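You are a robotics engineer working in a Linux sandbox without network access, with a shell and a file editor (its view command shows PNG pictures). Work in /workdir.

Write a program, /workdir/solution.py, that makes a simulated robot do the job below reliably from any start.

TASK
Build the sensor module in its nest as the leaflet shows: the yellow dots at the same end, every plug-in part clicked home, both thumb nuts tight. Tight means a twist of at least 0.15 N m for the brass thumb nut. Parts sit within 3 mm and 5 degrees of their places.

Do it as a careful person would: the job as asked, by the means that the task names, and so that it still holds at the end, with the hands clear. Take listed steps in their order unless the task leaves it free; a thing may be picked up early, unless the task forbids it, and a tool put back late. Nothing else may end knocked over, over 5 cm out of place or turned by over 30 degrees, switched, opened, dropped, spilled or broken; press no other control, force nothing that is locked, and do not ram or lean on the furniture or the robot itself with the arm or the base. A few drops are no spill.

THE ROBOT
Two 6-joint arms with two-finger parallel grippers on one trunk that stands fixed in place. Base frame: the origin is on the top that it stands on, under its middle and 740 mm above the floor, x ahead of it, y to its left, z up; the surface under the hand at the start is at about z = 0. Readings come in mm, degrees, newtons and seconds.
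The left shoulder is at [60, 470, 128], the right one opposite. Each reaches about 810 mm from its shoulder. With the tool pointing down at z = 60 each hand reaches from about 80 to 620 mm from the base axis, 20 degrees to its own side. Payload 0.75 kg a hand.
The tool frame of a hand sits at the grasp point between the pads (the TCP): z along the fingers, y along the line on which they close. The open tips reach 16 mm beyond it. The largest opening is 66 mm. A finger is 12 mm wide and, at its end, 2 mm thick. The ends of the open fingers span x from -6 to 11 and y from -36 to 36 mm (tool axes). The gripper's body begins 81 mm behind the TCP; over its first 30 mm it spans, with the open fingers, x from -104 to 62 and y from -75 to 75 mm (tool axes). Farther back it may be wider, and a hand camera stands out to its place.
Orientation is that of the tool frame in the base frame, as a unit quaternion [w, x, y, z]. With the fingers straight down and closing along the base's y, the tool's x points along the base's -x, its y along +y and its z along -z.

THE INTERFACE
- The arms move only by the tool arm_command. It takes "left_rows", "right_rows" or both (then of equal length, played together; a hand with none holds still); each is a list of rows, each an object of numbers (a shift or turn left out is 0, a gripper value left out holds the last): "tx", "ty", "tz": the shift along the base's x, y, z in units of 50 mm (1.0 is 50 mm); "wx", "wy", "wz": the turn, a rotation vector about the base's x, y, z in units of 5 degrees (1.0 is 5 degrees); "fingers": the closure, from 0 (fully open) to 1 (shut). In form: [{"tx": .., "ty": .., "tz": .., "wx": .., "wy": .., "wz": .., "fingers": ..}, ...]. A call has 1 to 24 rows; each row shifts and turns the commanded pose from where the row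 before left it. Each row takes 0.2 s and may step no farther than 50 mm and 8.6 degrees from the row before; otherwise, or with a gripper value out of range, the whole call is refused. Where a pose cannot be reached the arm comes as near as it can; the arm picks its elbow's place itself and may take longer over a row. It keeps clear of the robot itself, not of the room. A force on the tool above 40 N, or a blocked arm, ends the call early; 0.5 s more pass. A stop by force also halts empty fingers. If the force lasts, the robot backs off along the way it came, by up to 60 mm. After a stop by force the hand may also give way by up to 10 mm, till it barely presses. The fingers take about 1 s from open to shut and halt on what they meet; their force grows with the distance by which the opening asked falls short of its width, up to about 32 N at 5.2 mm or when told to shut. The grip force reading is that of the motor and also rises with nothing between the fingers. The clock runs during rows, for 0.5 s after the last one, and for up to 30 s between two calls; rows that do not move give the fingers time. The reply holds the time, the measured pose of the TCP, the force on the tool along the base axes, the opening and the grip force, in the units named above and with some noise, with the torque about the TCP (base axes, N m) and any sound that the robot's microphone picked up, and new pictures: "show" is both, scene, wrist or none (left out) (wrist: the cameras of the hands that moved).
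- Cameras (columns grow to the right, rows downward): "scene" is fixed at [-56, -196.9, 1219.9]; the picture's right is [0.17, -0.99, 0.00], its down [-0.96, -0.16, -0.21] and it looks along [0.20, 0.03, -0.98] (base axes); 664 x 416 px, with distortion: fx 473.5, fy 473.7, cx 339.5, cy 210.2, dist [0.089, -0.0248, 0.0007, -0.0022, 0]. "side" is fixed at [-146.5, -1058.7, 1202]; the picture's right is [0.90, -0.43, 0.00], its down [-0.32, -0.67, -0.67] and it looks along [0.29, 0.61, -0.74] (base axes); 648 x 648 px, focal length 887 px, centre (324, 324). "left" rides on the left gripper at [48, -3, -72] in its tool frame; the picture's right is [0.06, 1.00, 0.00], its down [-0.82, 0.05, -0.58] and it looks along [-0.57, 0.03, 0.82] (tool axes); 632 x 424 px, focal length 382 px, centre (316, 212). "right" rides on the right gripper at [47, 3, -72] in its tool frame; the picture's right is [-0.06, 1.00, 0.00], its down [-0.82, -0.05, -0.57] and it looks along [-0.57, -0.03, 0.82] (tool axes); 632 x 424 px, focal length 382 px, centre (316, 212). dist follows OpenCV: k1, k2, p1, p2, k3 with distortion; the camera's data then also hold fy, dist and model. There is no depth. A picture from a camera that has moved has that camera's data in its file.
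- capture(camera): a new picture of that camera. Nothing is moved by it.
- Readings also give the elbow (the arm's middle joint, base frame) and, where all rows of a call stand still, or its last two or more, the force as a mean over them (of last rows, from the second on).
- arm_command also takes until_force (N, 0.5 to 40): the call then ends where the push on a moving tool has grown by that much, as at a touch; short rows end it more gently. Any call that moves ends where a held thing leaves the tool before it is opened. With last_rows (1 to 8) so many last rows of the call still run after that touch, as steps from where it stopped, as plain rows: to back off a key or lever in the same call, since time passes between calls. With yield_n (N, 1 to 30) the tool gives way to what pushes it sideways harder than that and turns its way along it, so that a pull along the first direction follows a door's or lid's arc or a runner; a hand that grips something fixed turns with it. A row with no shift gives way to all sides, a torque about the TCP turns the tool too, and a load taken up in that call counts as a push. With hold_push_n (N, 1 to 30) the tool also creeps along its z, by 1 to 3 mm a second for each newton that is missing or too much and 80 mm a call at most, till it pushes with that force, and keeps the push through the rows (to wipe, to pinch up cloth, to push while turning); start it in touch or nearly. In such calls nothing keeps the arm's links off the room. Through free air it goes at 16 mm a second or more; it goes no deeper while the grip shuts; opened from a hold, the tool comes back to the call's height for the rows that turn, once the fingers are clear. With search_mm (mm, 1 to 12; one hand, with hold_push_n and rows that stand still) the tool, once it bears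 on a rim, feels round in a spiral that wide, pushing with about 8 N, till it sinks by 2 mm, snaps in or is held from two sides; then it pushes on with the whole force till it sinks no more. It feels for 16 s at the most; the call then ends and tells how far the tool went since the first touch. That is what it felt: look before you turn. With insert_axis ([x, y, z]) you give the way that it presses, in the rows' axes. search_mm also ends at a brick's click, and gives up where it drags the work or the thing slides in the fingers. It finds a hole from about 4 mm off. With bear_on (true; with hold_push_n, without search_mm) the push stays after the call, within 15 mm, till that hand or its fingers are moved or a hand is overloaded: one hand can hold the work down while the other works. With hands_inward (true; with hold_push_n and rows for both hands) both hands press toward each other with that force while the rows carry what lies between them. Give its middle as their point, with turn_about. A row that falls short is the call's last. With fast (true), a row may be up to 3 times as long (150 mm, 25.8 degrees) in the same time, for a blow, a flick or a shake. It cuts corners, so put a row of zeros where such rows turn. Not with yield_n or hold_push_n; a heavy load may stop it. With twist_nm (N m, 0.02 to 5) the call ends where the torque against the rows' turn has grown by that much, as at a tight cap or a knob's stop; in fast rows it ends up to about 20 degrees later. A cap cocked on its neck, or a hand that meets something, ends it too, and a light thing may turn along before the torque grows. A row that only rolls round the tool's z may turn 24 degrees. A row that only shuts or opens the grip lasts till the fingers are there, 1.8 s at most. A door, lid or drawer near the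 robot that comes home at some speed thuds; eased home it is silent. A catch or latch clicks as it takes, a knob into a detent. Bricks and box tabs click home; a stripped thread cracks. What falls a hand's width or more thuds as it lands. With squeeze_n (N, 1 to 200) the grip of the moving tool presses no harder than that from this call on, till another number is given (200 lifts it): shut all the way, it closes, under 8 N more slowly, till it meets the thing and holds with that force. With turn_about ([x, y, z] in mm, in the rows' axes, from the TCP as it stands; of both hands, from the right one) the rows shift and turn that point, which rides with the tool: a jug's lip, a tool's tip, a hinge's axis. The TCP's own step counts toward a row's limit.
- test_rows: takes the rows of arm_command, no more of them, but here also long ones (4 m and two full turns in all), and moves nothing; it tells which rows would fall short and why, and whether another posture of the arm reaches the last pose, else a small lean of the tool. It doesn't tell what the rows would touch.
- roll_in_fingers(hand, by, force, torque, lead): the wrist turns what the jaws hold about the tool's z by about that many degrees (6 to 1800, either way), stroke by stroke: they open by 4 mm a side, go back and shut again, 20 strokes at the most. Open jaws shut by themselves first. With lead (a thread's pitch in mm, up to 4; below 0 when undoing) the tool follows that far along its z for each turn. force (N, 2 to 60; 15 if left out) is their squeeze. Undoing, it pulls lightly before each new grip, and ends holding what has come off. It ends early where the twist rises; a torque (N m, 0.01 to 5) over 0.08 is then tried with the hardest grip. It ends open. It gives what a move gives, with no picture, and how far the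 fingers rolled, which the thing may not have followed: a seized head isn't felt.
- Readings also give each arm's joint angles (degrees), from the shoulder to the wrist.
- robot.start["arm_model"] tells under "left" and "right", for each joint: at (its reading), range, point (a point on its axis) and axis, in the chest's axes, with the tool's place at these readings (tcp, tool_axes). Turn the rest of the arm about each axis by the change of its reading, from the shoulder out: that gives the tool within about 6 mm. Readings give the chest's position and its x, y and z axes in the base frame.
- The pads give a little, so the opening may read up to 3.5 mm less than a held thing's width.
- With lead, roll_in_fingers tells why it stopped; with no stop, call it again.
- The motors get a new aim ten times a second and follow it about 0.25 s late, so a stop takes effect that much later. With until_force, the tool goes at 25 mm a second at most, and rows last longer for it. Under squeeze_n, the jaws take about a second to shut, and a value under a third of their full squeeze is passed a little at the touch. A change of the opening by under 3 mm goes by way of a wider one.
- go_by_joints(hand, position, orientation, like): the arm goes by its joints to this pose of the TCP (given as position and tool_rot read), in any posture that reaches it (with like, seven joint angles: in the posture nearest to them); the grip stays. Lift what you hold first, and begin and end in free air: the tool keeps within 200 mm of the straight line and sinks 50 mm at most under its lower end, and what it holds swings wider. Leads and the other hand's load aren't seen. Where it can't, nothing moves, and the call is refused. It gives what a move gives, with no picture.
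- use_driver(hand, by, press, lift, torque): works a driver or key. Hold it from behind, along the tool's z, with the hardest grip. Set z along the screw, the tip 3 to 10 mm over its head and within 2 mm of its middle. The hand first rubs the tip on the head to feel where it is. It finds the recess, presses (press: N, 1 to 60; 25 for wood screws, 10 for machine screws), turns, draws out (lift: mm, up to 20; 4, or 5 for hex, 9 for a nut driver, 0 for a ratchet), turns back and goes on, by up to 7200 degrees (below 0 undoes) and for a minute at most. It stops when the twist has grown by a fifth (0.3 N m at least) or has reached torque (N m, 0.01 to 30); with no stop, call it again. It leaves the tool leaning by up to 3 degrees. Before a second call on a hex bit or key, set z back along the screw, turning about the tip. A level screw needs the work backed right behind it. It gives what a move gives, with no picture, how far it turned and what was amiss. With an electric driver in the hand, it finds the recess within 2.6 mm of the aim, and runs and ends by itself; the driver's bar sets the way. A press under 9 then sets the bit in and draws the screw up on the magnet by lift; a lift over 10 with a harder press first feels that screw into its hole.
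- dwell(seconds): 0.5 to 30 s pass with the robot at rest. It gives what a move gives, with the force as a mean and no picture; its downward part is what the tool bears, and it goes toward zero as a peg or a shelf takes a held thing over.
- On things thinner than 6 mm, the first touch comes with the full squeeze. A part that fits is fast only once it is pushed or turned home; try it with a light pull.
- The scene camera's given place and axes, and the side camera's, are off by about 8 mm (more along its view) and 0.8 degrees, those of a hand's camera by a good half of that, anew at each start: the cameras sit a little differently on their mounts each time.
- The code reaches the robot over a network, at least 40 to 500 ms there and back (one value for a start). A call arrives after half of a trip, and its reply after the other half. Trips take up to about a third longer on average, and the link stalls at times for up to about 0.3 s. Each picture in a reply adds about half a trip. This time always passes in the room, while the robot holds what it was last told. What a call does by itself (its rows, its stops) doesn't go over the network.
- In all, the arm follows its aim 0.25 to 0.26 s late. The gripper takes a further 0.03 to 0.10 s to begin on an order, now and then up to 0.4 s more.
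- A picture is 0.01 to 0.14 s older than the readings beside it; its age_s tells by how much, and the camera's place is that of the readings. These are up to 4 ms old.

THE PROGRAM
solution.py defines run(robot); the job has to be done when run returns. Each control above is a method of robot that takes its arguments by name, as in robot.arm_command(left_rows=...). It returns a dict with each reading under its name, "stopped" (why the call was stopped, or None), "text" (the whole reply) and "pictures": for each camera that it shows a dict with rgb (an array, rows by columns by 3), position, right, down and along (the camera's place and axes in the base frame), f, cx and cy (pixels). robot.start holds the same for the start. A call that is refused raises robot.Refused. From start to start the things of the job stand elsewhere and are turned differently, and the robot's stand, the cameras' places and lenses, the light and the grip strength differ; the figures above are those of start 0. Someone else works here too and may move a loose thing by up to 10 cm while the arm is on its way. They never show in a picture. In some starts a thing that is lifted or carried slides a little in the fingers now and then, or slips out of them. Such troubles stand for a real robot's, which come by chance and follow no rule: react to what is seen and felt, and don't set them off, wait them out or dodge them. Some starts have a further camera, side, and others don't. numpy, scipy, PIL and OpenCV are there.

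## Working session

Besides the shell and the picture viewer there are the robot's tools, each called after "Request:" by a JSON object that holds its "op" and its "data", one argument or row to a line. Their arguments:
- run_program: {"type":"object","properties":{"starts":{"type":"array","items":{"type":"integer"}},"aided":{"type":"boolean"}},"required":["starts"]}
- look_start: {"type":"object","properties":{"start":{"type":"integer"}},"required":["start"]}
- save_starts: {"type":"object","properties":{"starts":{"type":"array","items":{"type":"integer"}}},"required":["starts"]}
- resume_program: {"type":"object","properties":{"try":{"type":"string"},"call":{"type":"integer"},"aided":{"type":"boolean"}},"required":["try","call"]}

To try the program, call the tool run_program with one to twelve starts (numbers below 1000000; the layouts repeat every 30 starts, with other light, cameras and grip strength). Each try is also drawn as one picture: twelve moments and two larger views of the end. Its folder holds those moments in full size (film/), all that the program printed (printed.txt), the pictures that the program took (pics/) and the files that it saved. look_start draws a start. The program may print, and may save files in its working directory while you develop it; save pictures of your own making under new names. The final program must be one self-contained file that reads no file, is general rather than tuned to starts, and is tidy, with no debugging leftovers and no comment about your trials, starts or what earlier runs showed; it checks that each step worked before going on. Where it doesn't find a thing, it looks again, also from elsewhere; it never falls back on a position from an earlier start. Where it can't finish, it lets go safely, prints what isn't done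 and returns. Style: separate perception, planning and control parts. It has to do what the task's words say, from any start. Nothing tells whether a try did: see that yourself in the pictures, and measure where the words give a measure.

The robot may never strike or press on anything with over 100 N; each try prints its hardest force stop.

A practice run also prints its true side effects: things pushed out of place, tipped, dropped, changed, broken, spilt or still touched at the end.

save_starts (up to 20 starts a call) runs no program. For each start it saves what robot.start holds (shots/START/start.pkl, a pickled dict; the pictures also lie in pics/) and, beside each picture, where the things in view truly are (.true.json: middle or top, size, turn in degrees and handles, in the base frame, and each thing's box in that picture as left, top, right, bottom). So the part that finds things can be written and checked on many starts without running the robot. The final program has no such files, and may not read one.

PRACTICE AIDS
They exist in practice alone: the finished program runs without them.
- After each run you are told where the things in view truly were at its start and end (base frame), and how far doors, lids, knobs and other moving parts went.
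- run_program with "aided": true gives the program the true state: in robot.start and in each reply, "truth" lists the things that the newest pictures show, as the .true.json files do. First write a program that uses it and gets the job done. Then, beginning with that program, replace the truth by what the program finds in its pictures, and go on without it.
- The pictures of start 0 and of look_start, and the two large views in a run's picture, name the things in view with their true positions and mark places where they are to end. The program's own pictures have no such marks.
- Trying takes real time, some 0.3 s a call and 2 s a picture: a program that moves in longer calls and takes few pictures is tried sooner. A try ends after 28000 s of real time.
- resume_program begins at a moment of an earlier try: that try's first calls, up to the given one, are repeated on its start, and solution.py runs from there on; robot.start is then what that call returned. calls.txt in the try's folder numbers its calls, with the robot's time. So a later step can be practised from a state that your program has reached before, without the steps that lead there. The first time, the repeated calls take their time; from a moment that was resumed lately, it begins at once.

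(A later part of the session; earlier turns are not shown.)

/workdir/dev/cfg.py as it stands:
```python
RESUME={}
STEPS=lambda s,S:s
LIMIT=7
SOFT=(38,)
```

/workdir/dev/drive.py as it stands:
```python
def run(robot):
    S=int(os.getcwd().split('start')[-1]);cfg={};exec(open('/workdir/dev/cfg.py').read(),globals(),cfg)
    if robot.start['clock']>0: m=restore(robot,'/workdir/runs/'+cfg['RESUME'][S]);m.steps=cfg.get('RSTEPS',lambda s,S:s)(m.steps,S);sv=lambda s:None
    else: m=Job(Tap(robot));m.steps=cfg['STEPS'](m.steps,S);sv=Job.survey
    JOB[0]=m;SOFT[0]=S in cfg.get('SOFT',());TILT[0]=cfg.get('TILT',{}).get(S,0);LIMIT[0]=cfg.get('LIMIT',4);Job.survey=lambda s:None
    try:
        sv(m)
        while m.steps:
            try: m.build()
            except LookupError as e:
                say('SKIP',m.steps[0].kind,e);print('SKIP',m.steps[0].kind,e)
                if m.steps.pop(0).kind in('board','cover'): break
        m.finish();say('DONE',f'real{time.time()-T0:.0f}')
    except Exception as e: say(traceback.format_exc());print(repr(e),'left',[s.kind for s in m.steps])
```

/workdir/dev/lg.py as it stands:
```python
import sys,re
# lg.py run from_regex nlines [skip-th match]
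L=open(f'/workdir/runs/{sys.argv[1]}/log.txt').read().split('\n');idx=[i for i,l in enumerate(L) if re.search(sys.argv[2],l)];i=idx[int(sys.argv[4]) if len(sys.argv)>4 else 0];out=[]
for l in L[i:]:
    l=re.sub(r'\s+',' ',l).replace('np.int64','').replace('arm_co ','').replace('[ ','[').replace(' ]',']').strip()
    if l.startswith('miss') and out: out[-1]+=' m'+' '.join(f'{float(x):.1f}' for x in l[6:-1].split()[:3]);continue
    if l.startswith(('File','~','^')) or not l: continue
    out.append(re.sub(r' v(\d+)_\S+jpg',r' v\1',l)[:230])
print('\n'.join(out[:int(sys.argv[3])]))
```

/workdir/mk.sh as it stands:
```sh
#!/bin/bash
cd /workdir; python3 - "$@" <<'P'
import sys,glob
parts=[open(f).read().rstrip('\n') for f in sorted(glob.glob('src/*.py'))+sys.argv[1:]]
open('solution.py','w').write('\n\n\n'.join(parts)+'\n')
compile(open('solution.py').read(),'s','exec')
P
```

```bash
cd /workdir && ./mk.sh dev/harness.py dev/spy.py dev/drive.py && cp -r src bak/src11
```

```text
(no output)
```

Request:
{"op": "run_program", "data": {
  "starts": [38,45,37,44,46,51,53,54,48,41],
  "aided": true
}}

```text
start 38: the program ran to its end; ended at 751 s after 359 calls; force stops 0; side effects: none; picture: runs/034_start38/film.png
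truly, at the start (base frame, mm): circuit board middle [62.0, -316.0, 5.0], turned -166.0 degrees; clear cover middle [359.0, -305.0, 28.0], turned -94.0 degrees; spacer middle [264.0, 438.0, 15.0], turned 158.0 degrees; spacer middle [16.0, 267.0, 7.0], turned 52.0 degrees; spacer middle [120.0, 88.0, 7.0], turned -14.0 degrees; spacer middle [351.0, 161.0, 7.0], turned -129.0 degrees; terminal plug middle [229.0, 322.0, 20.0], turned -167.0 degrees; blade fuse middle [509.0, 359.0, 5.0], turned -106.0 degrees; blade fuse middle [377.0, 101.0, 5.0], turned 95.0 degrees; relay middle [564.0, 229.0, 16.0], turned 165.0 degrees; red sensor card middle [240.0, 255.0, 25.0], turned -90.0 degrees; blue sensor card middle [300.0, 405.0, 25.0], turned -90.0 degrees; yellow sensor card middle [240.0, 355.0, 25.0], turned -90.0 degrees; terminal plug middle [326.0, 291.0, 20.0], turned -32.0 degrees; brass thumb nut middle [270.0, 501.0, 8.0], turned -119.0 degrees; brass thumb nut middle [472.0, 255.0, 8.0], turned 8.0 degrees
truly, at the end (base frame, mm): circuit board middle [265.0, 14.0, 45.0], turned -90.0 degrees; clear cover middle [359.0, -305.0, 28.0], turned -94.0 degrees; spacer middle [255.0, -83.0, 35.0], turned -87.0 degrees; spacer middle [285.0, 84.0, 35.0], turned 52.0 degrees; spacer middle [285.0, -83.0, 35.0], turned -44.0 degrees; spacer middle [255.0, 84.0, 35.0], turned -177.0 degrees; terminal plug middle [225.0, 326.0, 20.0], turned -167.0 degrees; blade fuse middle [436.0, 545.0, 5.0], turned 120.0 degrees; blade fuse middle [63.0, 85.0, 5.0], turned 120.0 degrees; relay middle [85.0, -89.0, 16.0], turned 0.0 degrees; red sensor card middle [264.0, 3.0, 57.0], turned 91.0 degrees; blue sensor card middle [265.0, -16.0, 55.0], turned 90.0 degrees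; yellow sensor card middle [265.0, -35.0, 52.0], turned 89.0 degrees; terminal plug middle [321.0, 294.0, 20.0], turned -32.0 degrees; brass thumb nut middle [270.0, 501.0, 8.0], turned -119.0 degrees; brass thumb nut middle [472.0, 255.0, 8.0], turned 8.0 degrees
relay: the place of the relay isn't seen
relay: the place of the relay isn't seen
relay: the place of the relay isn't seen
SKIP relay skip
fuse: the place of the fuse isn't seen
fuse: the place of the fuse isn't seen
fuse: the place of the fuse isn't seen
SKIP fuse skip
fuse: the place of the fuse isn't seen
fuse: the place of the fuse isn't seen
RuntimeError('too many setbacks') left ['fuse', 'plug', 'plug', 'cover', 'nut', 'nut']

start 45: the program ran to its end; ended at 1271 s after 512 calls; force stops 1, the hardest at 40 N; side effects: none; picture: runs/034_start45/film.png
truly, at the start (base frame, mm): circuit board middle [207.0, -520.0, 17.0], turned -121.0 degrees; clear cover middle [458.0, -472.0, 28.0], turned -54.0 degrees; spacer middle [183.0, 250.0, 7.0], turned 11.0 degrees; spacer middle [105.0, -25.0, 7.0], turned 133.0 degrees; spacer middle [153.0, 183.0, 7.0], turned 41.0 degrees; spacer middle [83.0, 310.0, 7.0], turned 60.0 degrees; terminal plug middle [349.0, 239.0, 15.0], turned 138.0 degrees; blade fuse middle [396.0, 216.0, 13.0], turned 135.0 degrees; blade fuse middle [419.0, 285.0, 13.0], turned 121.0 degrees; relay middle [382.0, 137.0, 24.0], turned 60.0 degrees; red sensor card middle [260.0, 164.0, 25.0], turned -91.0 degrees; blue sensor card middle [322.0, 313.0, 25.0], turned -91.0 degrees; yellow sensor card middle [261.0, 264.0, 25.0], turned -91.0 degrees; terminal plug middle [311.0, 104.0, 12.0], turned -131.0 degrees; brass thumb nut middle [421.0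, 323.0, 16.0], turned -112.0 degrees; brass thumb nut middle [361.0, 72.0, 8.0], turned -50.0 degrees
truly, at the end (base frame, mm): circuit board middle [269.0, -101.0, 47.0], turned -90.0 degrees; clear cover middle [269.0, -101.0, 55.0], turned 90.0 degrees; spacer middle [285.0, -18.0, 35.0], turned -58.0 degrees; spacer middle [284.0, -183.0, 35.0], turned 90.0 degrees; spacer middle [255.0, -18.0, 35.0], turned -53.0 degrees; spacer middle [254.0, -183.0, 35.0], turned 126.0 degrees; terminal plug middle [270.0, -34.0, 57.0], turned 89.0 degrees; blade fuse middle [269.0, -72.0, 58.0], turned -90.0 degrees; blade fuse middle [270.0, -53.0, 58.0], turned -90.0 degrees; relay middle [270.0, -91.0, 61.0], turned 90.0 degrees; red sensor card middle [269.0, -110.0, 63.0], turned 89.0 degrees; blue sensor card middle [269.0, -129.0, 61.0], turned 90.0 degrees; yellow sensor card middle [269.0, -148.0, 61.0], turned 89.0 degrees; terminal plug middle [269.0, -167.0, 57.0], turned -90.0 degrees; brass thumb nut middle [269.0, -232.0, 41.0], turned 140.0 degrees; brass thumb nut middle [271.0, 32.0, 41.0], turned 106.0 degrees
spacer: the left arm stopped: stopped in row 1 (left hand): the force on the tool passed its limit at 40 N (the readings are from after the stop); the commanded pose is now the measured one
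spacer: the spacer isn't where it was seen
board: the board has slipped
board: the right arm stopped: stopped in row 8 (right hand): the held thing left the tool; the commanded pose is now the measured one

start 37: the program ran to its end; ended at 1180 s after 441 calls; force stops 0; side effects: none; picture: runs/034_start37/film.png
truly, at the start (base frame, mm): circuit board middle [107.0, -205.0, 5.0], turned 100.0 degrees; clear cover middle [348.0, -303.0, 28.0], turned -91.0 degrees; spacer middle [158.0, 641.0, 7.0], turned -118.0 degrees; spacer middle [95.0, 346.0, 7.0], turned -66.0 degrees; spacer middle [231.0, 583.0, 7.0], turned -100.0 degrees; spacer middle [294.0, 564.0, 7.0], turned -123.0 degrees; terminal plug middle [366.0, 439.0, 20.0], turned -88.0 degrees; blade fuse middle [405.0, 242.0, 5.0], turned -43.0 degrees; blade fuse middle [390.0, 42.0, 5.0], turned 5.0 degrees; relay middle [150.0, 202.0, 16.0], turned -10.0 degrees; red sensor card middle [240.0, 355.0, 25.0], turned -90.0 degrees; blue sensor card middle [300.0, 505.0, 25.0], turned -90.0 degrees; yellow sensor card middle [240.0, 455.0, 25.0], turned -90.0 degrees; terminal plug middle [165.0, 278.0, 12.0], turned 29.0 degrees; brass thumb nut middle [396.0, 475.0, 16.0], turned -90.0 degrees; brass thumb nut middle [440.0, 420.0, 12.0], turned -84.0 degrees
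truly, at the end (base frame, mm): circuit board middle [270.0, 99.0, 47.0], turned -91.0 degrees; clear cover middle [269.0, 99.0, 56.0], turned 90.0 degrees; spacer middle [286.0, 183.0, 35.0], turned 99.0 degrees; spacer middle [254.0, 17.0, 35.0], turned -7.0 degrees; spacer middle [256.0, 183.0, 35.0], turned 140.0 degrees; spacer middle [284.0, 17.0, 35.0], turned 138.0 degrees; terminal plug middle [269.0, 33.0, 57.0], turned -91.0 degrees; blade fuse middle [270.0, 128.0, 58.0], turned -91.0 degrees; blade fuse middle [270.0, 147.0, 58.0], turned -91.0 degrees; relay middle [270.0, 109.0, 61.0], turned -91.0 degrees; red sensor card middle [269.0, 90.0, 61.0], turned -91.0 degrees; blue sensor card middle [269.0, 71.0, 61.0], turned 89.0 degrees; yellow sensor card middle [270.0, 52.0, 61.0], turned 89.0 degrees; terminal plug middle [271.0, 166.0, 57.0], turned -91.0 degrees; brass thumb nut middle [269.0, -32.0, 41.0], turned -71.0 degrees; brass thumb nut middle [271.0, 232.0, 41.0], turned 135.0 degrees
spacer: the spacer isn't where it was seen
nut: the left arm stopped: stopped in row 22 (left hand): the held thing left the tool; the commanded pose is now the measured one

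start 44: the program ran to its end; ended at 1249 s after 470 calls; force stops 0; side effects: none; picture: runs/034_start44/film.png
truly, at the start (base frame, mm): circuit board middle [138.0, -229.0, 17.0], turned -53.0 degrees; clear cover middle [451.0, -228.0, 28.0], turned 85.0 degrees; spacer middle [513.0, 581.0, 7.0], turned 121.0 degrees; spacer middle [112.0, 303.0, 7.0], turned 135.0 degrees; spacer middle [409.0, 405.0, 15.0], turned 18.0 degrees; spacer middle [452.0, 424.0, 7.0], turned 106.0 degrees; terminal plug middle [394.0, 439.0, 20.0], turned -54.0 degrees; blade fuse middle [351.0, 282.0, 5.0], turned -19.0 degrees; blade fuse middle [382.0, 516.0, 13.0], turned -30.0 degrees; relay middle [343.0, 576.0, 7.0], turned 65.0 degrees; red sensor card middle [240.0, 355.0, 25.0], turned -90.0 degrees; blue sensor card middle [300.0, 505.0, 25.0], turned -90.0 degrees; yellow sensor card middle [240.0, 455.0, 25.0], turned -90.0 degrees; terminal plug middle [294.0, 386.0, 20.0], turned -117.0 degrees; brass thumb nut middle [590.0, 442.0, 8.0], turned 98.0 degrees; brass thumb nut middle [439.0, 361.0, 12.0], turned 89.0 degrees
truly, at the end (base frame, mm): circuit board middle [270.0, 100.0, 47.0], turned -90.0 degrees; clear cover middle [270.0, 101.0, 55.0], turned -90.0 degrees; spacer middle [285.0, 18.0, 35.0], turned 17.0 degrees; spacer middle [256.0, 183.0, 35.0], turned 125.0 degrees; spacer middle [285.0, 184.0, 35.0], turned -14.0 degrees; spacer middle [256.0, 18.0, 35.0], turned -14.0 degrees; terminal plug middle [270.0, 167.0, 58.0], turned 91.0 degrees; blade fuse middle [270.0, 148.0, 58.0], turned -90.0 degrees; blade fuse middle [269.0, 129.0, 58.0], turned -90.0 degrees; relay middle [270.0, 110.0, 61.0], turned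 -90.0 degrees; red sensor card middle [270.0, 91.0, 62.0], turned -90.0 degrees; blue sensor card middle [270.0, 72.0, 61.0], turned 90.0 degrees; yellow sensor card middle [270.0, 53.0, 62.0], turned 89.0 degrees; terminal plug middle [270.0, 34.0, 57.0], turned 90.0 degrees; brass thumb nut middle [271.0, -31.0, 41.0], turned 77.0 degrees; brass thumb nut middle [271.0, 233.0, 41.0], turned -46.0 degrees

start 46: the program ran to its end; ended at 1063 s after 438 calls; force stops 0; side effects: none; picture: runs/034_start46/film.png
truly, at the start (base frame, mm): circuit board middle [67.0, -265.0, 12.0], turned 173.0 degrees; clear cover middle [449.0, -338.0, 28.0], turned 176.0 degrees; spacer middle [106.0, 149.0, 7.0], turned 70.0 degrees; spacer middle [514.0, 318.0, 7.0], turned -44.0 degrees; spacer middle [178.0, 152.0, 7.0], turned -95.0 degrees; spacer middle [395.0, 157.0, 7.0], turned 84.0 degrees; terminal plug middle [295.0, 401.0, 20.0], turned 117.0 degrees; blade fuse middle [359.0, 354.0, 10.0], turned -173.0 degrees; blade fuse middle [104.0, 62.0, 5.0], turned 44.0 degrees; relay middle [364.0, 49.0, 16.0], turned -69.0 degrees; red sensor card middle [180.0, 258.0, 25.0], turned -83.0 degrees; blue sensor card middle [221.0, 414.0, 25.0], turned -83.0 degrees; yellow sensor card middle [168.0, 358.0, 25.0], turned -83.0 degrees; terminal plug middle [311.0, 349.0, 20.0], turned -49.0 degrees; brass thumb nut middle [505.0, 271.0, 8.0], turned 113.0 degrees; brass thumb nut middle [422.0, 243.0, 8.0], turned 96.0 degrees
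truly, at the end (base frame, mm): circuit board middle [271.0, 0.0, 47.0], turned -90.0 degrees; clear cover middle [272.0, 0.0, 56.0], turned -90.0 degrees; spacer middle [286.0, 83.0, 35.0], turned 86.0 degrees; spacer middle [285.0, -82.0, 35.0], turned 54.0 degrees; spacer middle [256.0, 83.0, 35.0], turned 176.0 degrees; spacer middle [255.0, -82.0, 35.0], turned 154.0 degrees; terminal plug middle [271.0, -67.0, 58.0], turned -90.0 degrees; blade fuse middle [358.0, 354.0, 9.0], turned -173.0 degrees; blade fuse middle [271.0, 29.0, 58.0], turned -90.0 degrees; relay middle [271.0, 10.0, 61.0], turned 90.0 degrees; red sensor card middle [271.0, -9.0, 61.0], turned 89.0 degrees; blue sensor card middle [271.0, -28.0, 61.0], turned 90.0 degrees; yellow sensor card middle [271.0, -47.0, 61.0], turned 89.0 degrees; terminal plug middle [272.0, 67.0, 57.0], turned 90.0 degrees; brass thumb nut middle [271.0, 133.0, 41.0], turned 3.0 degrees; brass thumb nut middle [271.0, -131.0, 41.0], turned 150.0 degrees
fuse: no grasp brings the fuse to its place
fuse: no grasp brings the fuse to its place
fuse: no grasp brings the fuse to its place
SKIP fuse skip

start 51: the program ran to its end; ended at 956 s after 401 calls; force stops 0; side effects: none; picture: runs/034_start51/film.png
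truly, at the start (base frame, mm): circuit board middle [173.0, -326.0, 7.0], turned 170.0 degrees; clear cover middle [400.0, -236.0, 28.0], turned -76.0 degrees; spacer middle [103.0, 316.0, 7.0], turned -108.0 degrees; spacer middle [350.0, 488.0, 7.0], turned 86.0 degrees; spacer middle [103.0, 39.0, 7.0], turned 95.0 degrees; spacer middle [274.0, 240.0, 15.0], turned -175.0 degrees; terminal plug middle [190.0, 351.0, 12.0], turned -93.0 degrees; blade fuse middle [322.0, 451.0, 7.0], turned -79.0 degrees; blade fuse middle [517.0, 308.0, 5.0], turned -109.0 degrees; relay middle [343.0, 298.0, 24.0], turned 78.0 degrees; red sensor card middle [240.0, 255.0, 25.0], turned -90.0 degrees; blue sensor card middle [300.0, 405.0, 25.0], turned -90.0 degrees; yellow sensor card middle [240.0, 355.0, 25.0], turned -90.0 degrees; terminal plug middle [190.0, 219.0, 12.0], turned -116.0 degrees; brass thumb nut middle [403.0, 415.0, 16.0], turned 105.0 degrees; brass thumb nut middle [388.0, 238.0, 16.0], turned -153.0 degrees
truly, at the end (base frame, mm): circuit board middle [271.0, 1.0, 47.0], turned -90.0 degrees; clear cover middle [271.0, 0.0, 55.0], turned 90.0 degrees; spacer middle [286.0, 83.0, 35.0], turned -115.0 degrees; spacer middle [256.0, -82.0, 35.0], turned 134.0 degrees; spacer middle [286.0, -82.0, 35.0], turned -55.0 degrees; spacer middle [256.0, 83.0, 35.0], turned 87.0 degrees; terminal plug middle [271.0, 67.0, 57.0], turned 90.0 degrees; blade fuse middle [271.0, 29.0, 58.0], turned -90.0 degrees; blade fuse middle [270.0, 48.0, 58.0], turned -90.0 degrees; relay middle [271.0, 10.0, 61.0], turned 90.0 degrees; red sensor card middle [271.0, -9.0, 62.0], turned 90.0 degrees; blue sensor card middle [271.0, -28.0, 61.0], turned 90.0 degrees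; yellow sensor card middle [270.0, -47.0, 61.0], turned 90.0 degrees; terminal plug middle [270.0, -66.0, 58.0], turned 90.0 degrees; brass thumb nut middle [271.0, -131.0, 41.0], turned -102.0 degrees; brass thumb nut middle [271.0, 133.0, 41.0], turned 163.0 degrees

start 53: the program ran to its end; ended at 1163 s after 459 calls; force stops 0; side effects: none; picture: runs/034_start53/film.png
truly, at the start (base frame, mm): circuit board middle [141.0, -271.0, 5.0], turned 138.0 degrees; clear cover middle [497.0, -274.0, 28.0], turned 172.0 degrees; spacer middle [161.0, 350.0, 7.0], turned 148.0 degrees; spacer middle [400.0, -24.0, 7.0], turned -42.0 degrees; spacer middle [376.0, 28.0, 7.0], turned -45.0 degrees; terminal plug middle [314.0, 471.0, 14.0], turned 1.0 degrees; blade fuse middle [360.0, 136.0, 5.0], turned -13.0 degrees; blade fuse middle [392.0, 412.0, 13.0], turned 0.0 degrees; relay middle [124.0, 229.0, 16.0], turned 27.0 degrees; red sensor card middle [240.0, 255.0, 25.0], turned -90.0 degrees; blue sensor card middle [300.0, 405.0, 25.0], turned -90.0 degrees; yellow sensor card middle [240.0, 355.0, 25.0], turned -90.0 degrees; terminal plug middle [291.0, 285.0, 20.0], turned 171.0 degrees; brass thumb nut middle [265.0, 489.0, 8.0], turned 88.0 degrees; brass thumb nut middle [572.0, 334.0, 8.0], turned -159.0 degrees; kit board middle [315.0, 330.0, 8.0], turned -90.0 degrees
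truly, at the end (base frame, mm): circuit board middle [269.0, -1.0, 47.0], turned -90.0 degrees; clear cover middle [269.0, -1.0, 55.0], turned -90.0 degrees; spacer middle [284.0, -84.0, 35.0], turned 144.0 degrees; spacer middle [254.0, -83.0, 35.0], turned -92.0 degrees; spacer middle [256.0, 82.0, 35.0], turned -33.0 degrees; spacer middle [285.0, 82.0, 35.0], turned -89.0 degrees; terminal plug middle [270.0, 66.0, 57.0], turned 90.0 degrees; blade fuse middle [269.0, 47.0, 58.0], turned -90.0 degrees; blade fuse middle [269.0, 28.0, 58.0], turned -90.0 degrees; relay middle [269.0, 9.0, 61.0], turned 90.0 degrees; red sensor card middle [269.0, -10.0, 61.0], turned 89.0 degrees; blue sensor card middle [269.0, -29.0, 61.0], turned 89.0 degrees; yellow sensor card middle [269.0, -48.0, 61.0], turned 89.0 degrees; terminal plug middle [269.0, -67.0, 58.0], turned 90.0 degrees; brass thumb nut middle [271.0, 131.0, 41.0], turned -126.0 degrees; brass thumb nut middle [269.0, -133.0, 41.0], turned 133.0 degrees
spacer: the spacer isn't where it was seen

start 54: the program ran to its end; ended at 1292 s after 482 calls; force stops 0; side effects: none; picture: runs/034_start54/film.png
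truly, at the start (base frame, mm): circuit board middle [96.0, -189.0, 5.0], turned -107.0 degrees; clear cover middle [447.0, -504.0, 28.0], turned -45.0 degrees; spacer middle [188.0, 113.0, 15.0], turned 107.0 degrees; spacer middle [149.0, 61.0, 7.0], turned -146.0 degrees; spacer middle [400.0, -97.0, 7.0], turned 121.0 degrees; spacer middle [74.0, -41.0, 7.0], turned -5.0 degrees; terminal plug middle [178.0, 207.0, 20.0], turned 107.0 degrees; blade fuse middle [493.0, 208.0, 5.0], turned 20.0 degrees; blade fuse middle [357.0, -137.0, 5.0], turned -72.0 degrees; relay middle [396.0, 209.0, 7.0], turned 167.0 degrees; red sensor card middle [186.0, 141.0, 25.0], turned -80.0 degrees; blue sensor card middle [218.0, 300.0, 25.0], turned -80.0 degrees; yellow sensor card middle [168.0, 240.0, 25.0], turned -80.0 degrees; terminal plug middle [236.0, 201.0, 21.0], turned -80.0 degrees; brass thumb nut middle [280.0, 275.0, 16.0], turned -110.0 degrees; brass thumb nut middle [318.0, -1.0, 8.0], turned -168.0 degrees
truly, at the end (base frame, mm): circuit board middle [219.0, -150.0, 47.0], turned -90.0 degrees; clear cover middle [219.0, -150.0, 56.0], turned 90.0 degrees; spacer middle [235.0, -66.0, 35.0], turned -141.0 degrees; spacer middle [205.0, -66.0, 35.0], turned -13.0 degrees; spacer middle [205.0, -232.0, 35.0], turned -24.0 degrees; spacer middle [234.0, -232.0, 35.0], turned -80.0 degrees; terminal plug middle [219.0, -216.0, 57.0], turned -91.0 degrees; blade fuse middle [219.0, -102.0, 58.0], turned -90.0 degrees; blade fuse middle [219.0, -121.0, 58.0], turned -90.0 degrees; relay middle [219.0, -140.0, 61.0], turned 90.0 degrees; red sensor card middle [220.0, -159.0, 61.0], turned -90.0 degrees; blue sensor card middle [219.0, -178.0, 61.0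], turned 90.0 degrees; yellow sensor card middle [219.0, -197.0, 61.0], turned -91.0 degrees; terminal plug middle [220.0, -83.0, 57.0], turned 90.0 degrees; brass thumb nut middle [221.0, -17.0, 41.0], turned 61.0 degrees; brass thumb nut middle [219.0, -281.0, 41.0], turned -69.0 degrees
spacer: the right arm stopped: out of reach

start 48: the program ran to its end; ended at 1213 s after 449 calls; force stops 0; side effects: none; picture: runs/034_start48/film.png
truly, at the start (base frame, mm): circuit board middle [236.0, -441.0, 15.0], turned -113.0 degrees; clear cover middle [459.0, -518.0, 28.0], turned 74.0 degrees; spacer middle [178.0, 219.0, 7.0], turned 62.0 degrees; spacer middle [403.0, 294.0, 15.0], turned 168.0 degrees; spacer middle [427.0, 45.0, 7.0], turned 76.0 degrees; spacer middle [413.0, -104.0, 7.0], turned -67.0 degrees; terminal plug middle [325.0, 229.0, 20.0], turned 36.0 degrees; blade fuse middle [415.0, 143.0, 13.0], turned -157.0 degrees; blade fuse middle [108.0, -27.0, 5.0], turned 42.0 degrees; relay middle [507.0, 312.0, 16.0], turned -41.0 degrees; red sensor card middle [241.0, 145.0, 25.0], turned -90.0 degrees; blue sensor card middle [301.0, 295.0, 25.0], turned -90.0 degrees; yellow sensor card middle [241.0, 245.0, 25.0], turned -90.0 degrees; terminal plug middle [377.0, 76.0, 14.0], turned -11.0 degrees; brass thumb nut middle [560.0, 206.0, 8.0], turned -180.0 degrees; brass thumb nut middle [467.0, 183.0, 8.0], turned -115.0 degrees
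truly, at the end (base frame, mm): circuit board middle [269.0, -100.0, 47.0], turned -90.0 degrees; clear cover middle [270.0, -100.0, 55.0], turned 90.0 degrees; spacer middle [255.0, -16.0, 35.0], turned -42.0 degrees; spacer middle [285.0, -17.0, 35.0], turned 65.0 degrees; spacer middle [254.0, -182.0, 35.0], turned 92.0 degrees; spacer middle [284.0, -182.0, 35.0], turned 146.0 degrees; terminal plug middle [269.0, -167.0, 57.0], turned -90.0 degrees; blade fuse middle [270.0, -53.0, 58.0], turned -90.0 degrees; blade fuse middle [270.0, -72.0, 58.0], turned -90.0 degrees; relay middle [270.0, -91.0, 62.0], turned 90.0 degrees; red sensor card middle [269.0, -110.0, 61.0], turned 90.0 degrees; blue sensor card middle [269.0, -129.0, 61.0], turned -91.0 degrees; yellow sensor card middle [270.0, -148.0, 61.0], turned 89.0 degrees; terminal plug middle [270.0, -34.0, 57.0], turned -91.0 degrees; brass thumb nut middle [269.0, -232.0, 41.0], turned 80.0 degrees; brass thumb nut middle [271.0, 32.0, 41.0], turned 38.0 degrees
cover: the cover isn't where it was seen
nut: the nut has slipped

start 41: the program ran to its end; ended at 1102 s after 513 calls; force stops 0; side effects: none; picture: runs/034_start41/film.png
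truly, at the start (base frame, mm): circuit board middle [194.0, -275.0, 5.0], turned -6.0 degrees; clear cover middle [379.0, -332.0, 28.0], turned -107.0 degrees; spacer middle [418.0, 314.0, 7.0], turned -112.0 degrees; spacer middle [343.0, 283.0, 15.0], turned -59.0 degrees; spacer middle [3.0, 262.0, 7.0], turned 36.0 degrees; spacer middle [365.0, 7.0, 7.0], turned 162.0 degrees; terminal plug middle [284.0, 305.0, 20.0], turned -114.0 degrees; blade fuse middle [92.0, 75.0, 5.0], turned 91.0 degrees; blade fuse middle [92.0, 211.0, 5.0], turned -162.0 degrees; relay middle [410.0, 132.0, 16.0], turned -148.0 degrees; red sensor card middle [190.0, 205.0, 25.0], turned -90.0 degrees; blue sensor card middle [250.0, 355.0, 25.0], turned -90.0 degrees; yellow sensor card middle [190.0, 305.0, 25.0], turned -90.0 degrees; terminal plug middle [220.0, 142.0, 7.0], turned 63.0 degrees; brass thumb nut middle [446.0, 358.0, 8.0], turned 116.0 degrees; brass thumb nut middle [421.0, 206.0, 8.0], turned 35.0 degrees
truly, at the end (base frame, mm): circuit board middle [220.0, -51.0, 47.0], turned -90.0 degrees; clear cover middle [220.0, -51.0, 56.0], turned -90.0 degrees; spacer middle [234.0, 32.0, 35.0], turned 102.0 degrees; spacer middle [205.0, 32.0, 35.0], turned -144.0 degrees; spacer middle [234.0, -134.0, 35.0], turned 118.0 degrees; spacer middle [204.0, -134.0, 35.0], turned -126.0 degrees; terminal plug middle [220.0, 15.0, 57.0], turned 90.0 degrees; blade fuse middle [220.0, -4.0, 58.0], turned -90.0 degrees; blade fuse middle [220.0, -23.0, 58.0], turned -90.0 degrees; relay middle [220.0, -41.0, 61.0], turned -90.0 degrees; red sensor card middle [219.0, -61.0, 62.0], turned -91.0 degrees; blue sensor card middle [220.0, -80.0, 61.0], turned 89.0 degrees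; yellow sensor card middle [220.0, -99.0, 62.0], turned 90.0 degrees; terminal plug middle [220.0, -118.0, 57.0], turned -90.0 degrees; brass thumb nut middle [220.0, 81.0, 41.0], turned 161.0 degrees; brass thumb nut middle [203.0, -163.0, 47.0], turned -11.0 degrees
spacer: the spacer isn't where it was seen
nut: the nut doesn't sit right
nut: the nut doesn't sit right
SKIP nut no nut is to be seen
```

```bash
cd /workdir; python3 dev/lg.py 034_start38 '===== board' 125 | cut -c1-170 | grep -v "^#.*r2 .*m[-0-9]"
```

```text
===== board t191 cpu27 real273 rss304
#92 t194.1 r r12 [28. -249.5 240.9] w 65.9 F [-1. 11. 6.]
inspected board ('[61.2 -315.1 -0.7] tilt0.7 yaw-165.6', 0.0) was [63. -316. 4.] v022
TRUE [62.0, -316.0, 5.0] tilt 0 yaw -166.0 [0.0, 9.0]
plan right 2 10 [84. -88. 0.] tilt0.0 yaw90.0 cost4.6+3.2 open52,52 tilt9,10 cpu1.3
#93 t201.2 r r24 [70. -308.4 36.9] w 51.8 F [0. 3. 8.]
fit refit board sup0.57 n1125 [2. -0.7 1.3 -0.8 -0.3 -0.2] v023
#97 t206.4 r r1 [72.9 -310.4 17.8] w 45.4 F [4. 2. 13.]
#98 t208.1 r r5 [72.8 -312.1 46.1] w 45.4 F [-1. -1. -12.]
fit hand board sup0.59 n1013 [-0.1 -0.1 -0. -0.1 0.4 0.] v024
#99 t213.1 r r20 [90.5 -100.3 38.2] w 45.4 F [1. 5. 7.]
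fit hand board sup0.54 n1010 [-0.2 0. 0. -0. 0. -0.] v025
#103 t217.5 r r1 [90.8 -99.9 17.4] w 51.8 F [-2. -4. 10.]
#104 t219.1 r r5 [91.9 -99.8 43.8] w 51.5 F [-2. -3. -10.]
plan right 0 0 final cost0.0+0.0 open43,43 tilt0,0 cpu0.0
#105 t223.6 r r18 [268.6 4.2 127.5] w 65.9 F [1. 4. 5.]
fit sight housing sup0.70 n570 [0.6 0.2 0.9 0.1 0. -0.2] v026
#106 t229.4 r r24 [86.9 -91.6 81.3] w 42.9 F [-0. 4. 6.]
#107 t230.4 r r2 [86.9 -95.3 36.4] w 42.9 F [0. 2. 5.]
fit refit board sup0.59 n876 [-0.3 -1.7 0.6 0.1 -0.4 -0.1] v027
#112 t236.0 r r1 [86. -97.4 17.8] w 27.8 F [1. 9. 6.]
#113 t237.7 r r5 [85.1 -98.6 46.6] w 27.8 F [-1. -2. -11.]
fit hand board sup0.57 n873 [-0.1 -0. -0.2 -0.2 -0.5 -0.] v028
#114 t243.6 r r24 [260.2 1.4 120.8] w 27.5 F [-11. -24. -8.]
#115 t245.2 r r5 [269.5 4. 79.3] w 27.5 F [2. 7. 6.]
fit hand board sup0.52 n870 [-0.1 -0. 0.1 -0.3 -0.2 -0.] v029
#119 t250.2 r r4 [272.2 3.3 59.7] w 27.5 F [4. 6. 7.] m0.8 -0.2 0.2
ENTER True [0.8 -0.2 0.2]
#120 t251.4 r r3 [272.2 3.4 59.5] w 27.5 F [3. 10. 11.] m0.8 -0.1 -0.0
#121 t252.4 r r1 [271.5 3.7 59.3] w 42.2 F [1. 4. 9.]
#122 t254.2 r r6 [272.2 2.9 86.4] w 42.6 F [2. 1. -6.]
fit confirm board sup0.63 n805 [1.1 -0.9 0.7 0.2 0.1 -0.] v030
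TRUE [271.0, -1.0, 47.0] tilt 0 yaw -90.0 [42.0, 51.0]
CHECKPOINT 122 red card
===== red card t254 cpu32 real374 rss304
#123 t259.4 r r21 [277.3 -576.2 299.7] w 42.6 F [12. -5. 7.]
#124 t262.1 l r10 [211.4 282.2 163.4] w 65.6 F [9. -9. 5.]
fit inspect tray sup0.60 n332 [-0.4 -1.9 -0.4 0. 0.1 0.2] v031
inspected red card ('[238.1 257.1 8.] tilt0.1 yaw90.1', 0.21) was [237. 258. 24.] v032
TRUE [240.0, 255.0, 25.0] tilt 0 yaw -90.0 [9.0, 40.0]
plan left 0 0 final cost0.0+0.0 open42,42 tilt0,0 cpu0.0
#125 t267.5 l r21 [235.7 257.1 65.9] w 41.6 F [1. -3. 8.]
fit refit red card sup0.62 n149 [0.1 -1.2 -0.1 0.2 0.1 0.4] v033
#129 t272.3 l r1 [236. 254.4 43.4] w 27.2 F [2. -2. 11.]
#130 t274.0 l r5 [235.8 257.4 71.4] w 27.2 F [-1. -1. -11.]
follow l0.81
fit hand red card sup0.49 n251 [-0.3 -0.1 -0.1 -0. -0.9 -0.4] v034
#131 t280.3 l r24 [269.6 -3.2 144.7] w 27.2 F [-11. 24. -7.]
#132 t281.9 l r5 [266.7 -13.5 98.9] w 27.2 F [3. -5. 6.]
follow l0.71
fit sight board sup0.58 n495 [1. -0.6 0.5 -0.2 -0.1 -0.1] v035
#136 t287.2 l r4 [268.1 -16.9 86.2] w 27.2 F [3. -8. 11.] m0.7 -0.6 3.9
#137 t291.9 l r20 [268. -18. 85.5] w 27.2 F [4. -6. 12.] m0.6 -1.7 3.2
ENTER True [0.6 -1.7 3.2]
(press skipped)
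#138 t293.7 l r6 [267.4 -17.3 90.9] w 27.2 F [-2. 6. -9.]
fit rise board sup0.58 n495 [1. -0.6 0.5 -0.2 -0.3 -0.1] v036
fit rise board sup0.53 n553 [0.5 -0.3 6.2 -2.7 0.3 -0.3] v037
CAUGHT True
#140 t296.0 l r1 [268.1 -17.6 82.6] w 42.2 F [-0. 2. 4.]
#141 t297.9 l r6 [267.4 -16.7 109.1] w 42.2 F [-1. 2. -8.]
fit sight board sup0.60 n522 [1.7 -0.6 0.8 -0.1 -0.1 -0.] v038
fit lean_in_socket red card sup0.47 n153 [0.2 0.1 0.2 -0.1 1.3 -0.4] v039
LEAN 1.3
TRUE [272.0, -11.0, 61.0] tilt 2 yaw 89.0 [46.0, 77.0]
CHECKPOINT 141 blue card
===== blue card t298 cpu35 real455 rss304
#142 t302.1 l r16 [272.4 428.4 162.6] w 65.9 F [11. -2. 5.]
fit inspect tray sup0.57 n508 [0.1 3.2 -1.1 0.1 0.2 -0.7] v040
inspected blue card ('[297.6 410.6 8.] tilt0.1 yaw88.9', 0.15) was [297. 410. 23.] v041
TRUE [300.0, 407.0, 25.0] tilt 0 yaw -91.0 [9.0, 40.0]
plan left 0 0 final cost0.0+0.4 open42,42 tilt0,0 cpu0.1
#143 t307.4 l r20 [301.2 408.3 66.8] w 41.9 F [2. -2. 7.]
fit refit blue card sup0.58 n141 [-0.1 -1.8 -0.4 0.4 0.1 0.9] v042
#147 t311.8 l r1 [299.1 406.9 41.7] w 27.2 F [0. 0. 9.]
#148 t313.5 l r5 [297.5 406.7 70.2] w 27.2 F [-0. -2. -10.]
follow l0.81
fit hand blue card sup0.55 n253 [-0.2 -0.1 0.4 -0.1 -0.7 -0.1] v043
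#149 t319.8 l r24 [284.2 -15.5 146.8] w 27.2 F [-13. 25. -8.]
#150 t321.2 l r4 [267.2 -32.7 99.8] w 27.2 F [11. -27. 3.]
follow l0.70
fit sight board sup0.54 n526 [1.5 -0.7 1.1 0.8 0.1 -0.] v044
#154 t326.4 l r4 [268. -36.4 84.5] w 27.2 F [6. -15. 12.] m-0.2 -0.4 2.2
ENTER True [-0.2 -0.4 2.2]
(press skipped)
#155 t328.2 l r6 [268.2 -35.1 91.5] w 27.2 F [-1. 4. -8.]
fit rise board sup0.54 n533 [1.5 -0.6 1.2 0.9 0.1 -0.] v045
fit rise board sup0.47 n618 [1.4 -0.1 8.7 -2.8 0.2 -0.1] v046
CAUGHT True
#157 t330.7 l r1 [267.4 -34.4 81.5] w 42.2 F [3. -8. 6.]
#158 t332.7 l r6 [267.8 -34. 109.1] w 42.2 F [-1. 1. -8.]
fit sight board sup0.51 n572 [1.2 0.6 1.3 0.5 0.1 0.] v047
fit lean_in_socket blue card sup0.52 n158 [-0. 0. 0.1 -0.2 -0.6 -0.3] v048
LEAN -0.6
TRUE [271.0, -29.0, 61.0] tilt 1 yaw 90.0 [45.0, 76.0]
CHECKPOINT 158 yellow card
===== yellow card t333 cpu38 real515 rss304
#159 t336.6 l r14 [218.2 382.8 161.5] w 65.9 F [9. -5. 6.]
```

```bash
cd /workdir && python3 dev/lg.py 034_start38 '===== yellow' 75 | cut -c1-170 | sed -n '14,75p'; grep -n "heard" runs/034_start38/log.txt | cut -c1-160 | head; cat dev/lg.py
```

```text
#166 t346.6 l r4 [231.1 348.5 67.7] w 27.2 F [0. 0. -10.]
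follow l0.84
fit hand yellow card sup0.45 n200 [-0.5 -0.2 0.4 -0. -0.9 0.1] v052
#167 t352.8 l r24 [274.8 -28.1 144.6] w 27.2 F [-9. 22. -7.]
#168 t354.4 l r5 [269.1 -44.5 99.3] w 27.2 F [3. -4. 6.]
follow l0.72
fit sight board sup0.46 n895 [0.7 -0.9 1.2 -0.8 0.5 -0.1] v053
#169 t356.6 l r2 [269.5 -45.2 89.9] w 27.2 F [2. -5. 6.] m1.0 0.1 -1.5
#170 t357.6 l r2 [269.2 -44.4 91.3] w 27.2 F [12. -24. 1.] m0.6 0.8 -0.1
#171 t358.6 l r2 [268.5 -44.1 89.5] w 27.2 F [-9. 22. -4.] m-0.0 1.1 -1.9
#172 t360.1 l r4 [269. -45.5 86.1] w 27.2 F [3. -7. 10.] m0.4 -0.3 3.2
ENTER True [0.4 -0.3 3.2]
(press skipped)
#173 t361.9 l r6 [268.2 -43.8 88.2] w 27.2 F [1. -2. -8.]
fit rise board sup0.46 n908 [0.7 -0.9 1.3 -0.8 0.7 -0.1] v054
fit rise board sup0.43 n1017 [0.2 -0. 3.5 -1.6 0.9 -0.1] v055
#174 t363.6 l r2 [267.8 -43.8 82.8] w 27.2 F [8. -19. 8.] heard: snap m-0.9 1.5 -0.1
CAUGHT True
#175 t364.6 l r1 [267.6 -42.7 80.6] w 42.2 F [1. -3. 2.]
#176 t366.5 l r6 [266.8 -40. 105.5] w 42.2 F [-2. 2. -8.]
fit sight board sup0.50 n1026 [-0.4 -0.1 1.2 -0.8 1. -0.2] v056
fit lean_in_socket yellow card sup0.52 n154 [0. 0.1 0.2 0.2 -1.8 -0.3] v057
LEAN -1.8
TRUE [270.0, -47.0, 60.0] tilt 1 yaw 89.0 [45.0, 76.0]
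CHECKPOINT 176 relay
===== relay t366 cpu42 real580 rss304
#177 t370.4 l r14 [519.3 215.8 153.8] w 65.9 F [20. -10. 3.]
inspected relay ('[562.2 230.6 -0.3] tilt0.1 yaw164.6', 0.08) was [561. 234. 15.] v058
TRUE [564.0, 229.0, 16.0] tilt 0 yaw 165.0 [0.0, 31.0]
plan left 0 -20 final cost1.3+1.0 open42,42 tilt20,20 cpu0.1
#178 t375.2 l r18 [563.7 227.5 62.2] w 41.9 F [2. -2. 5.]
fit refit relay sup0.59 n202 [-0.5 1.3 -2.4 -0.5 -0.9 1.1] v059
#179 t376.3 l r2 [562.3 229.4 53.2] w 41.9 F [20. -10. -2.] m-0.4 -0.7 -1.1
#180 t377.4 l r2 [562. 231. 54.1] w 41.9 F [-2. 3. -9.] m-0.5 0.9 -0.1
#181 t378.4 l r2 [563.4 229.9 33.2] w 41.9 F [4. -2. 6.] m0.5 -0.5 -0.7
#182 t379.4 l r2 [562.2 230.8 32.9] w 41.9 F [-1. 0. -8.] m-0.6 0.4 -1.0
#183 t380.4 l r1 [562.1 230.3 34.] w 26.9 F [-4. 1. -3.]
#184 t382.2 l r4 [562.1 230.8 62.5] w 26.9 F [6. -4. -6.]
follow l0.79
fit hand relay sup0.56 n230 [-1.1 0. 0.3 -0.1 0.9 0.2] v060
#185 t388.5 l r24 [269.7 9.7 136.5] w 26.9 F [9. -17. 2.]
#186 t389.7 l r3 [271.2 8.7 101.] w 26.9 F [2. -3. 6.]
follow l0.69
fit sight board sup0.40 n348 [-0. 0.6 0.3 0.3 0.3 0.] v061
#187 t391.8 l r2 [270.8 9.4 91.3] w 26.9 F [2. -3. 6.] m1.4 -0.4 -0.5
#188 t392.8 l r2 [269.3 9.8 90.9] w 26.9 F [10. -17. -2.] m-0.1 -0.0 -0.9
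#189 t394.2 l r4 [269.2 9.7 87.9] w 26.9 F [-0. 0. 9.] m-0.3 -0.2 4.6
#190 t398.9 l r20 [270.2 10.1 86.5] w 26.9 F [2. 1. 8.] m0.6 0.2 3.2
ENTER True [0.6 0.2 3.2]
(press skipped)
#191 t400.5 l r5 [269.5 10.4 87.5] w 26.9 F [0. -3. -12.]
fit rise board sup0.40 n348 [-0. 0.8 0.5 0.5 0.5 -0.] v062
fit rise board sup0.30 n550 [0.1 2.1 2.3 0.1 0.3 -0.2] v063
CAUGHT False
#192 t402.3 l r3 [268.9 9.3 98.8] w 26.9 F [1. -6. -12.]
follow l0.88
fit sight board sup0.16 n362 [-3.4 2.4 0.9 -0. 0. 0.6] v064
SETBACK the place of the relay isn't seen
plan left 0 -20 [84. -88. 0.] tilt0.0 yaw0.0 cost1.3+0.6 open42,42 tilt21,20 cpu0.8
#193 t408.5 l r18 [84.9 -91. 59.7] w 26.9 F [6. -33. 0.]
#194 t409.6 l r2 [84.5 -90.9 43.2] w 26.9 F [1. -4. 6.] m0.5 1.9 -0.7
#195 t410.6 l r2 [83.7 -91. 43.2] w 26.9 F [-6. 28. -0.] m-0.3 1.8 -0.8
279:#139 t295.0 arm_co l r2  [267.9 -17.9  83. ] w 27.2 F [ 5. -9.  9.]  heard: snap
324:#156 t329.7 arm_co l r2  [267.6 -34.9  82.1] w 27.2 F [  6. -15.  10.]  heard: snap
371:#174 t363.6 arm_co l r2  [267.8 -43.8  82.8] w 27.2 F [  8. -19.   8.]  heard: snap
import sys,re
# lg.py run from_regex nlines [skip-th match]
L=open(f'/workdir/runs/{sys.argv[1]}/log.txt').read().split('\n');idx=[i for i,l in enumerate(L) if re.search(sys.argv[2],l)];i=idx[int(sys.argv[4]) if len(sys.argv)>4 else 0];out=[]
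for l in L[i:]:
    l=re.sub(r'\s+',' ',l).replace('np.int64','').replace('arm_co ','').replace('[ ','[').replace(' ]',']').strip()
    if l.startswith('miss') and out: out[-1]+=' m'+' '.join(f'{float(x):.1f}' for x in l[6:-1].split()[:3]);continue
    if l.startswith(('File','~','^')) or not l: continue
    out.append(re.sub(r' v(\d+)_\S+jpg',r' v\1',l)[:230])
print('\n'.join(out[:int(sys.argv[3])]))
```

```bash
cd /workdir && grep -c "CAUGHT" runs/031*/log.txt runs/034*/log.txt | tr '\n' ' '; for r in $(grep -l CAUGHT runs/031*/log.txt runs/034*/log.txt | grep -v 034_start38); do d=$(basename $(dirname $r)); echo "== $d"; python3 dev/lg.py $d '=====' 5000 | grep -B9 "CAUGHT" | cut -c1-130; done
```

```text
runs/031_start37/log.txt:0 runs/031_start38/log.txt:0 runs/031_start39/log.txt:0 runs/031_start43/log.txt:0 runs/031_start44/log.txt:0 runs/031_start45/log.txt:0 runs/031_start46/log.txt:0 runs/031_start47/log.txt:1 runs/031_start50/log.txt:1 runs/031_start58/log.txt:2 runs/034_start37/log.txt:0 runs/034_start38/log.txt:12 runs/034_start41/log.txt:1 runs/034_start44/log.txt:1 runs/034_start45/log.txt:0 runs/034_start46/log.txt:1 runs/034_start48/log.txt:0 runs/034_start51/log.txt:0 runs/034_start53/log.txt:0 runs/034_start54/log.txt:0 == 031_start47
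#345 t709.1 r r2 [272.6 -164.8 76.4] w 26.7 F [-6. -9. 4.] m1.2 5.4 4.4
#346 t710.0 r r2 [272.8 -164.7 76.] w 26.7 F [1. 2. 16.] m1.4 5.5 4.0
#347 t711.0 r r2 [272.7 -164.8 76.] w 26.7 F [4. 8. 20.] m1.3 5.4 4.0
#348 t711.9 r r2 [272.7 -165. 75.9] w 26.7 F [6. 9. 22.] m1.4 5.2 3.9
#349 t712.9 r r2 [272.6 -165.4 75.8] w 26.7 F [2. 5. 25.] m1.2 4.8 3.8
#350 t713.8 r r2 [272.5 -165.2 76.4] w 26.7 F [-1. -2. 3.] m-0.1 0.2 0.6
#351 t715.0 r r3 [271.7 -165.5 79.2] w 26.7 F [-1. -1. -11.]
fit rise board sup0.44 n434 [2.2 0.8 1.2 0.1 0.1 0.3] v092
fit rise board sup0.51 n412 [2.2 1.3 1. 0.4 0.1 0.6] v093
CAUGHT False
== 031_start50
#150 t337.7 r r2 [220.2 -154.1 83.8] w 27.0 F [-5. -13. 6.] m2.2 1.1 4.8
#151 t338.8 r r2 [220. -153.2 83.4] w 27.0 F [-3. -7. 11.] m2.0 2.0 4.4
#152 t339.8 r r2 [218.6 -152.4 76.7] w 27.0 F [0. -0. 9.] m0.6 2.8 -2.3
#153 t340.8 r r2 [218.5 -152.2 76.4] w 27.0 F [3. 9. 20.] m0.5 2.9 -2.6
#154 t341.8 r r2 [218.3 -151.6 76.3] w 27.0 F [-4. -14. 22.] m0.3 3.5 -2.8
#155 t342.9 r r2 [218.4 -151.2 76.8] w 27.0 F [5. 11. 6.] m0.1 0.4 0.5
#156 t344.1 r r3 [217.6 -151.7 81.3] w 27.0 F [-0. 0. -9.]
fit rise board sup0.47 n314 [0.8 2.3 0.6 0.6 0.1 0.4] v035
fit rise board sup0.41 n439 [0.5 1.1 0.2 0.6 -0. 0.3] v036
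CAUGHT False
== 031_start58
#153 t346.5 l r2 [271.4 -132.2 69.3] w 27.1 F [-2. 6. 8.] m0.8 -4.3 -1.8
#154 t347.6 l r2 [271.9 -132. 69.2] w 27.1 F [-4. 7. 11.] m1.3 -4.1 -2.0
#155 t348.8 l r2 [272.5 -131.1 69.1] w 27.1 F [2. -8. 16.] m1.8 -3.3 -2.2
#156 t349.9 l r2 [272.7 -130.9 69.2] w 27.1 F [4. -13. 19.] m2.0 -3.0 -2.1
#157 t351.0 l r2 [272.9 -130.3 69.] w 27.1 F [8. -26. 25.] m2.1 -2.4 -2.4
#158 t352.4 l r3 [272.9 -130.5 69.6] w 27.1 F [-5. 9. -5.] m-0.0 -0.2 0.6
#159 t353.9 l r4 [274. -132.7 81.1] w 27.1 F [-4. 9. -8.]
fit rise board sup0.49 n241 [1.8 -2.2 1.1 -0.1 0.1 -0.2] v042
fit rise board sup0.48 n215 [1.4 0.2 0.6 0.2 -0.2 -0.6] v043
CAUGHT False
--
#260 t571.5 l r2 [267.6 -43.5 62.8] w 24.7 F [-8. 12. 5.] m2.9 -2.9 3.0
#261 t572.6 l r2 [267.9 -43.3 62.5] w 24.7 F [4. -4. 13.] m3.2 -2.6 2.7
#262 t573.7 l r2 [268.1 -42.9 61.9] w 24.7 F [3. -4. 16.] m3.3 -2.2 2.1
#263 t574.9 l r2 [268.2 -42.5 61.4] w 24.7 F [-2. -1. 21.] m3.3 -1.9 1.6
#264 t576.0 l r2 [268. -42. 61.3] w 25.0 F [5. -12. 24.] m3.1 -1.4 1.4
#265 t577.3 l r3 [267.7 -42.1 62.7] w 25.0 F [-5. 6. -4.] m-0.4 -0.2 1.4
#266 t578.9 l r4 [268.3 -42.5 66.] w 25.0 F [1. 0. -9.]
fit rise board sup0.52 n507 [2.2 -2.3 2.2 -0.2 0.3 -0.3] v072
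fit rise board sup0.46 n462 [2.4 -1.9 1.4 -0.1 0.7 0.] v073
CAUGHT False
== 034_start41
#136 t299.3 l r20 [220. -61.6 83.7] w 27.0 F [-2. 10. 7.] m1.6 -3.8 4.8
ENTER False [1.6 -3.8 4.8]
#137 t300.2 l r2 [220.2 -62.1 83.8] w 27.0 F [-1. 4. 9.] m1.9 -4.3 4.9
#138 t301.2 l r2 [220.5 -62.2 83.6] w 27.0 F [3. -10. 14.] m2.2 -4.4 4.8
#139 t302.2 l r2 [220.1 -61.6 83.4] w 27.0 F [6. -21. 21.] m1.8 -3.8 4.5
#140 t303.1 l r2 [220.3 -61.1 83.9] w 27.0 F [-1. -1. -0.] m0.2 0.5 0.5
#141 t304.5 l r4 [219.9 -59.2 89.] w 27.0 F [-1. 2. -9.]
fit rise board sup0.56 n499 [1.4 0.7 0.4 -0.1 0.2 -0.1] v037
fit rise board sup0.56 n627 [0.4 0.1 1.1 -0.1 0.7 0.] v038
CAUGHT False
== 034_start44
ENTER True [-0.7 -0.4 2.8]
#220 t520.4 l r2 [259.3 145. 65.2] w 24.7 F [-1. 2. 6.] m-1.4 -0.2 1.5
#221 t521.7 l r2 [259.4 145.5 64.8] w 24.7 F [6. -9. 9.] m-1.2 0.2 1.1
#222 t523.0 l r2 [260.1 148. 62.6] w 24.8 F [9. -10. 13.] m-0.6 2.7 -1.1
#223 t524.3 l r2 [260.1 148.2 62.1] w 24.8 F [4. -1. -3.] m0.0 0.2 -0.5
#224 t525.8 l r3 [258.7 147.9 68.5] w 24.8 F [1. -2. -11.]
fit rise board sup0.54 n605 [-0.4 -0.5 1.9 -0.7 -0.1 -0.1] v067
fit rise board sup0.54 n622 [-1.9 -0.9 8.2 1.8 -0.8 0.8] v068
#225 t527.6 l r2 [258.4 146.2 67.4] w 24.8 F [5. 3. 10.] m-2.3 1.0 3.8
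CAUGHT True
== 034_start46
#259 t524.2 l r20 [278.3 -68.3 72.9] w 27.0 F [-1. 6. 9.] m2.9 -6.1 5.3
ENTER False [2.9 -6.1 5.3]
#260 t525.2 l r2 [278.7 -69.6 72.9] w 27.0 F [-10. 22. 5.] m3.2 -7.4 5.3
#261 t526.2 l r2 [278.8 -69.1 73.2] w 27.0 F [6. -20. 6.] m3.3 -7.0 5.5
#262 t527.2 l r2 [278.5 -68.3 73.2] w 27.0 F [-3. 4. 2.] m3.0 -6.2 5.5
#263 t528.2 l r2 [279.4 -69.5 75.4] w 27.0 F [-7. 18. -6.] m0.9 -1.2 2.2
#264 t529.6 l r4 [281. -71.3 85.1] w 27.0 F [-2. 4. -8.]
fit rise board sup0.46 n410 [2.5 0.7 -0.2 -0. 0.2 0.3] v081
fit rise board sup0.49 n436 [2.6 0.2 -0.4 0.2 0.2 0.1] v082
CAUGHT False
```

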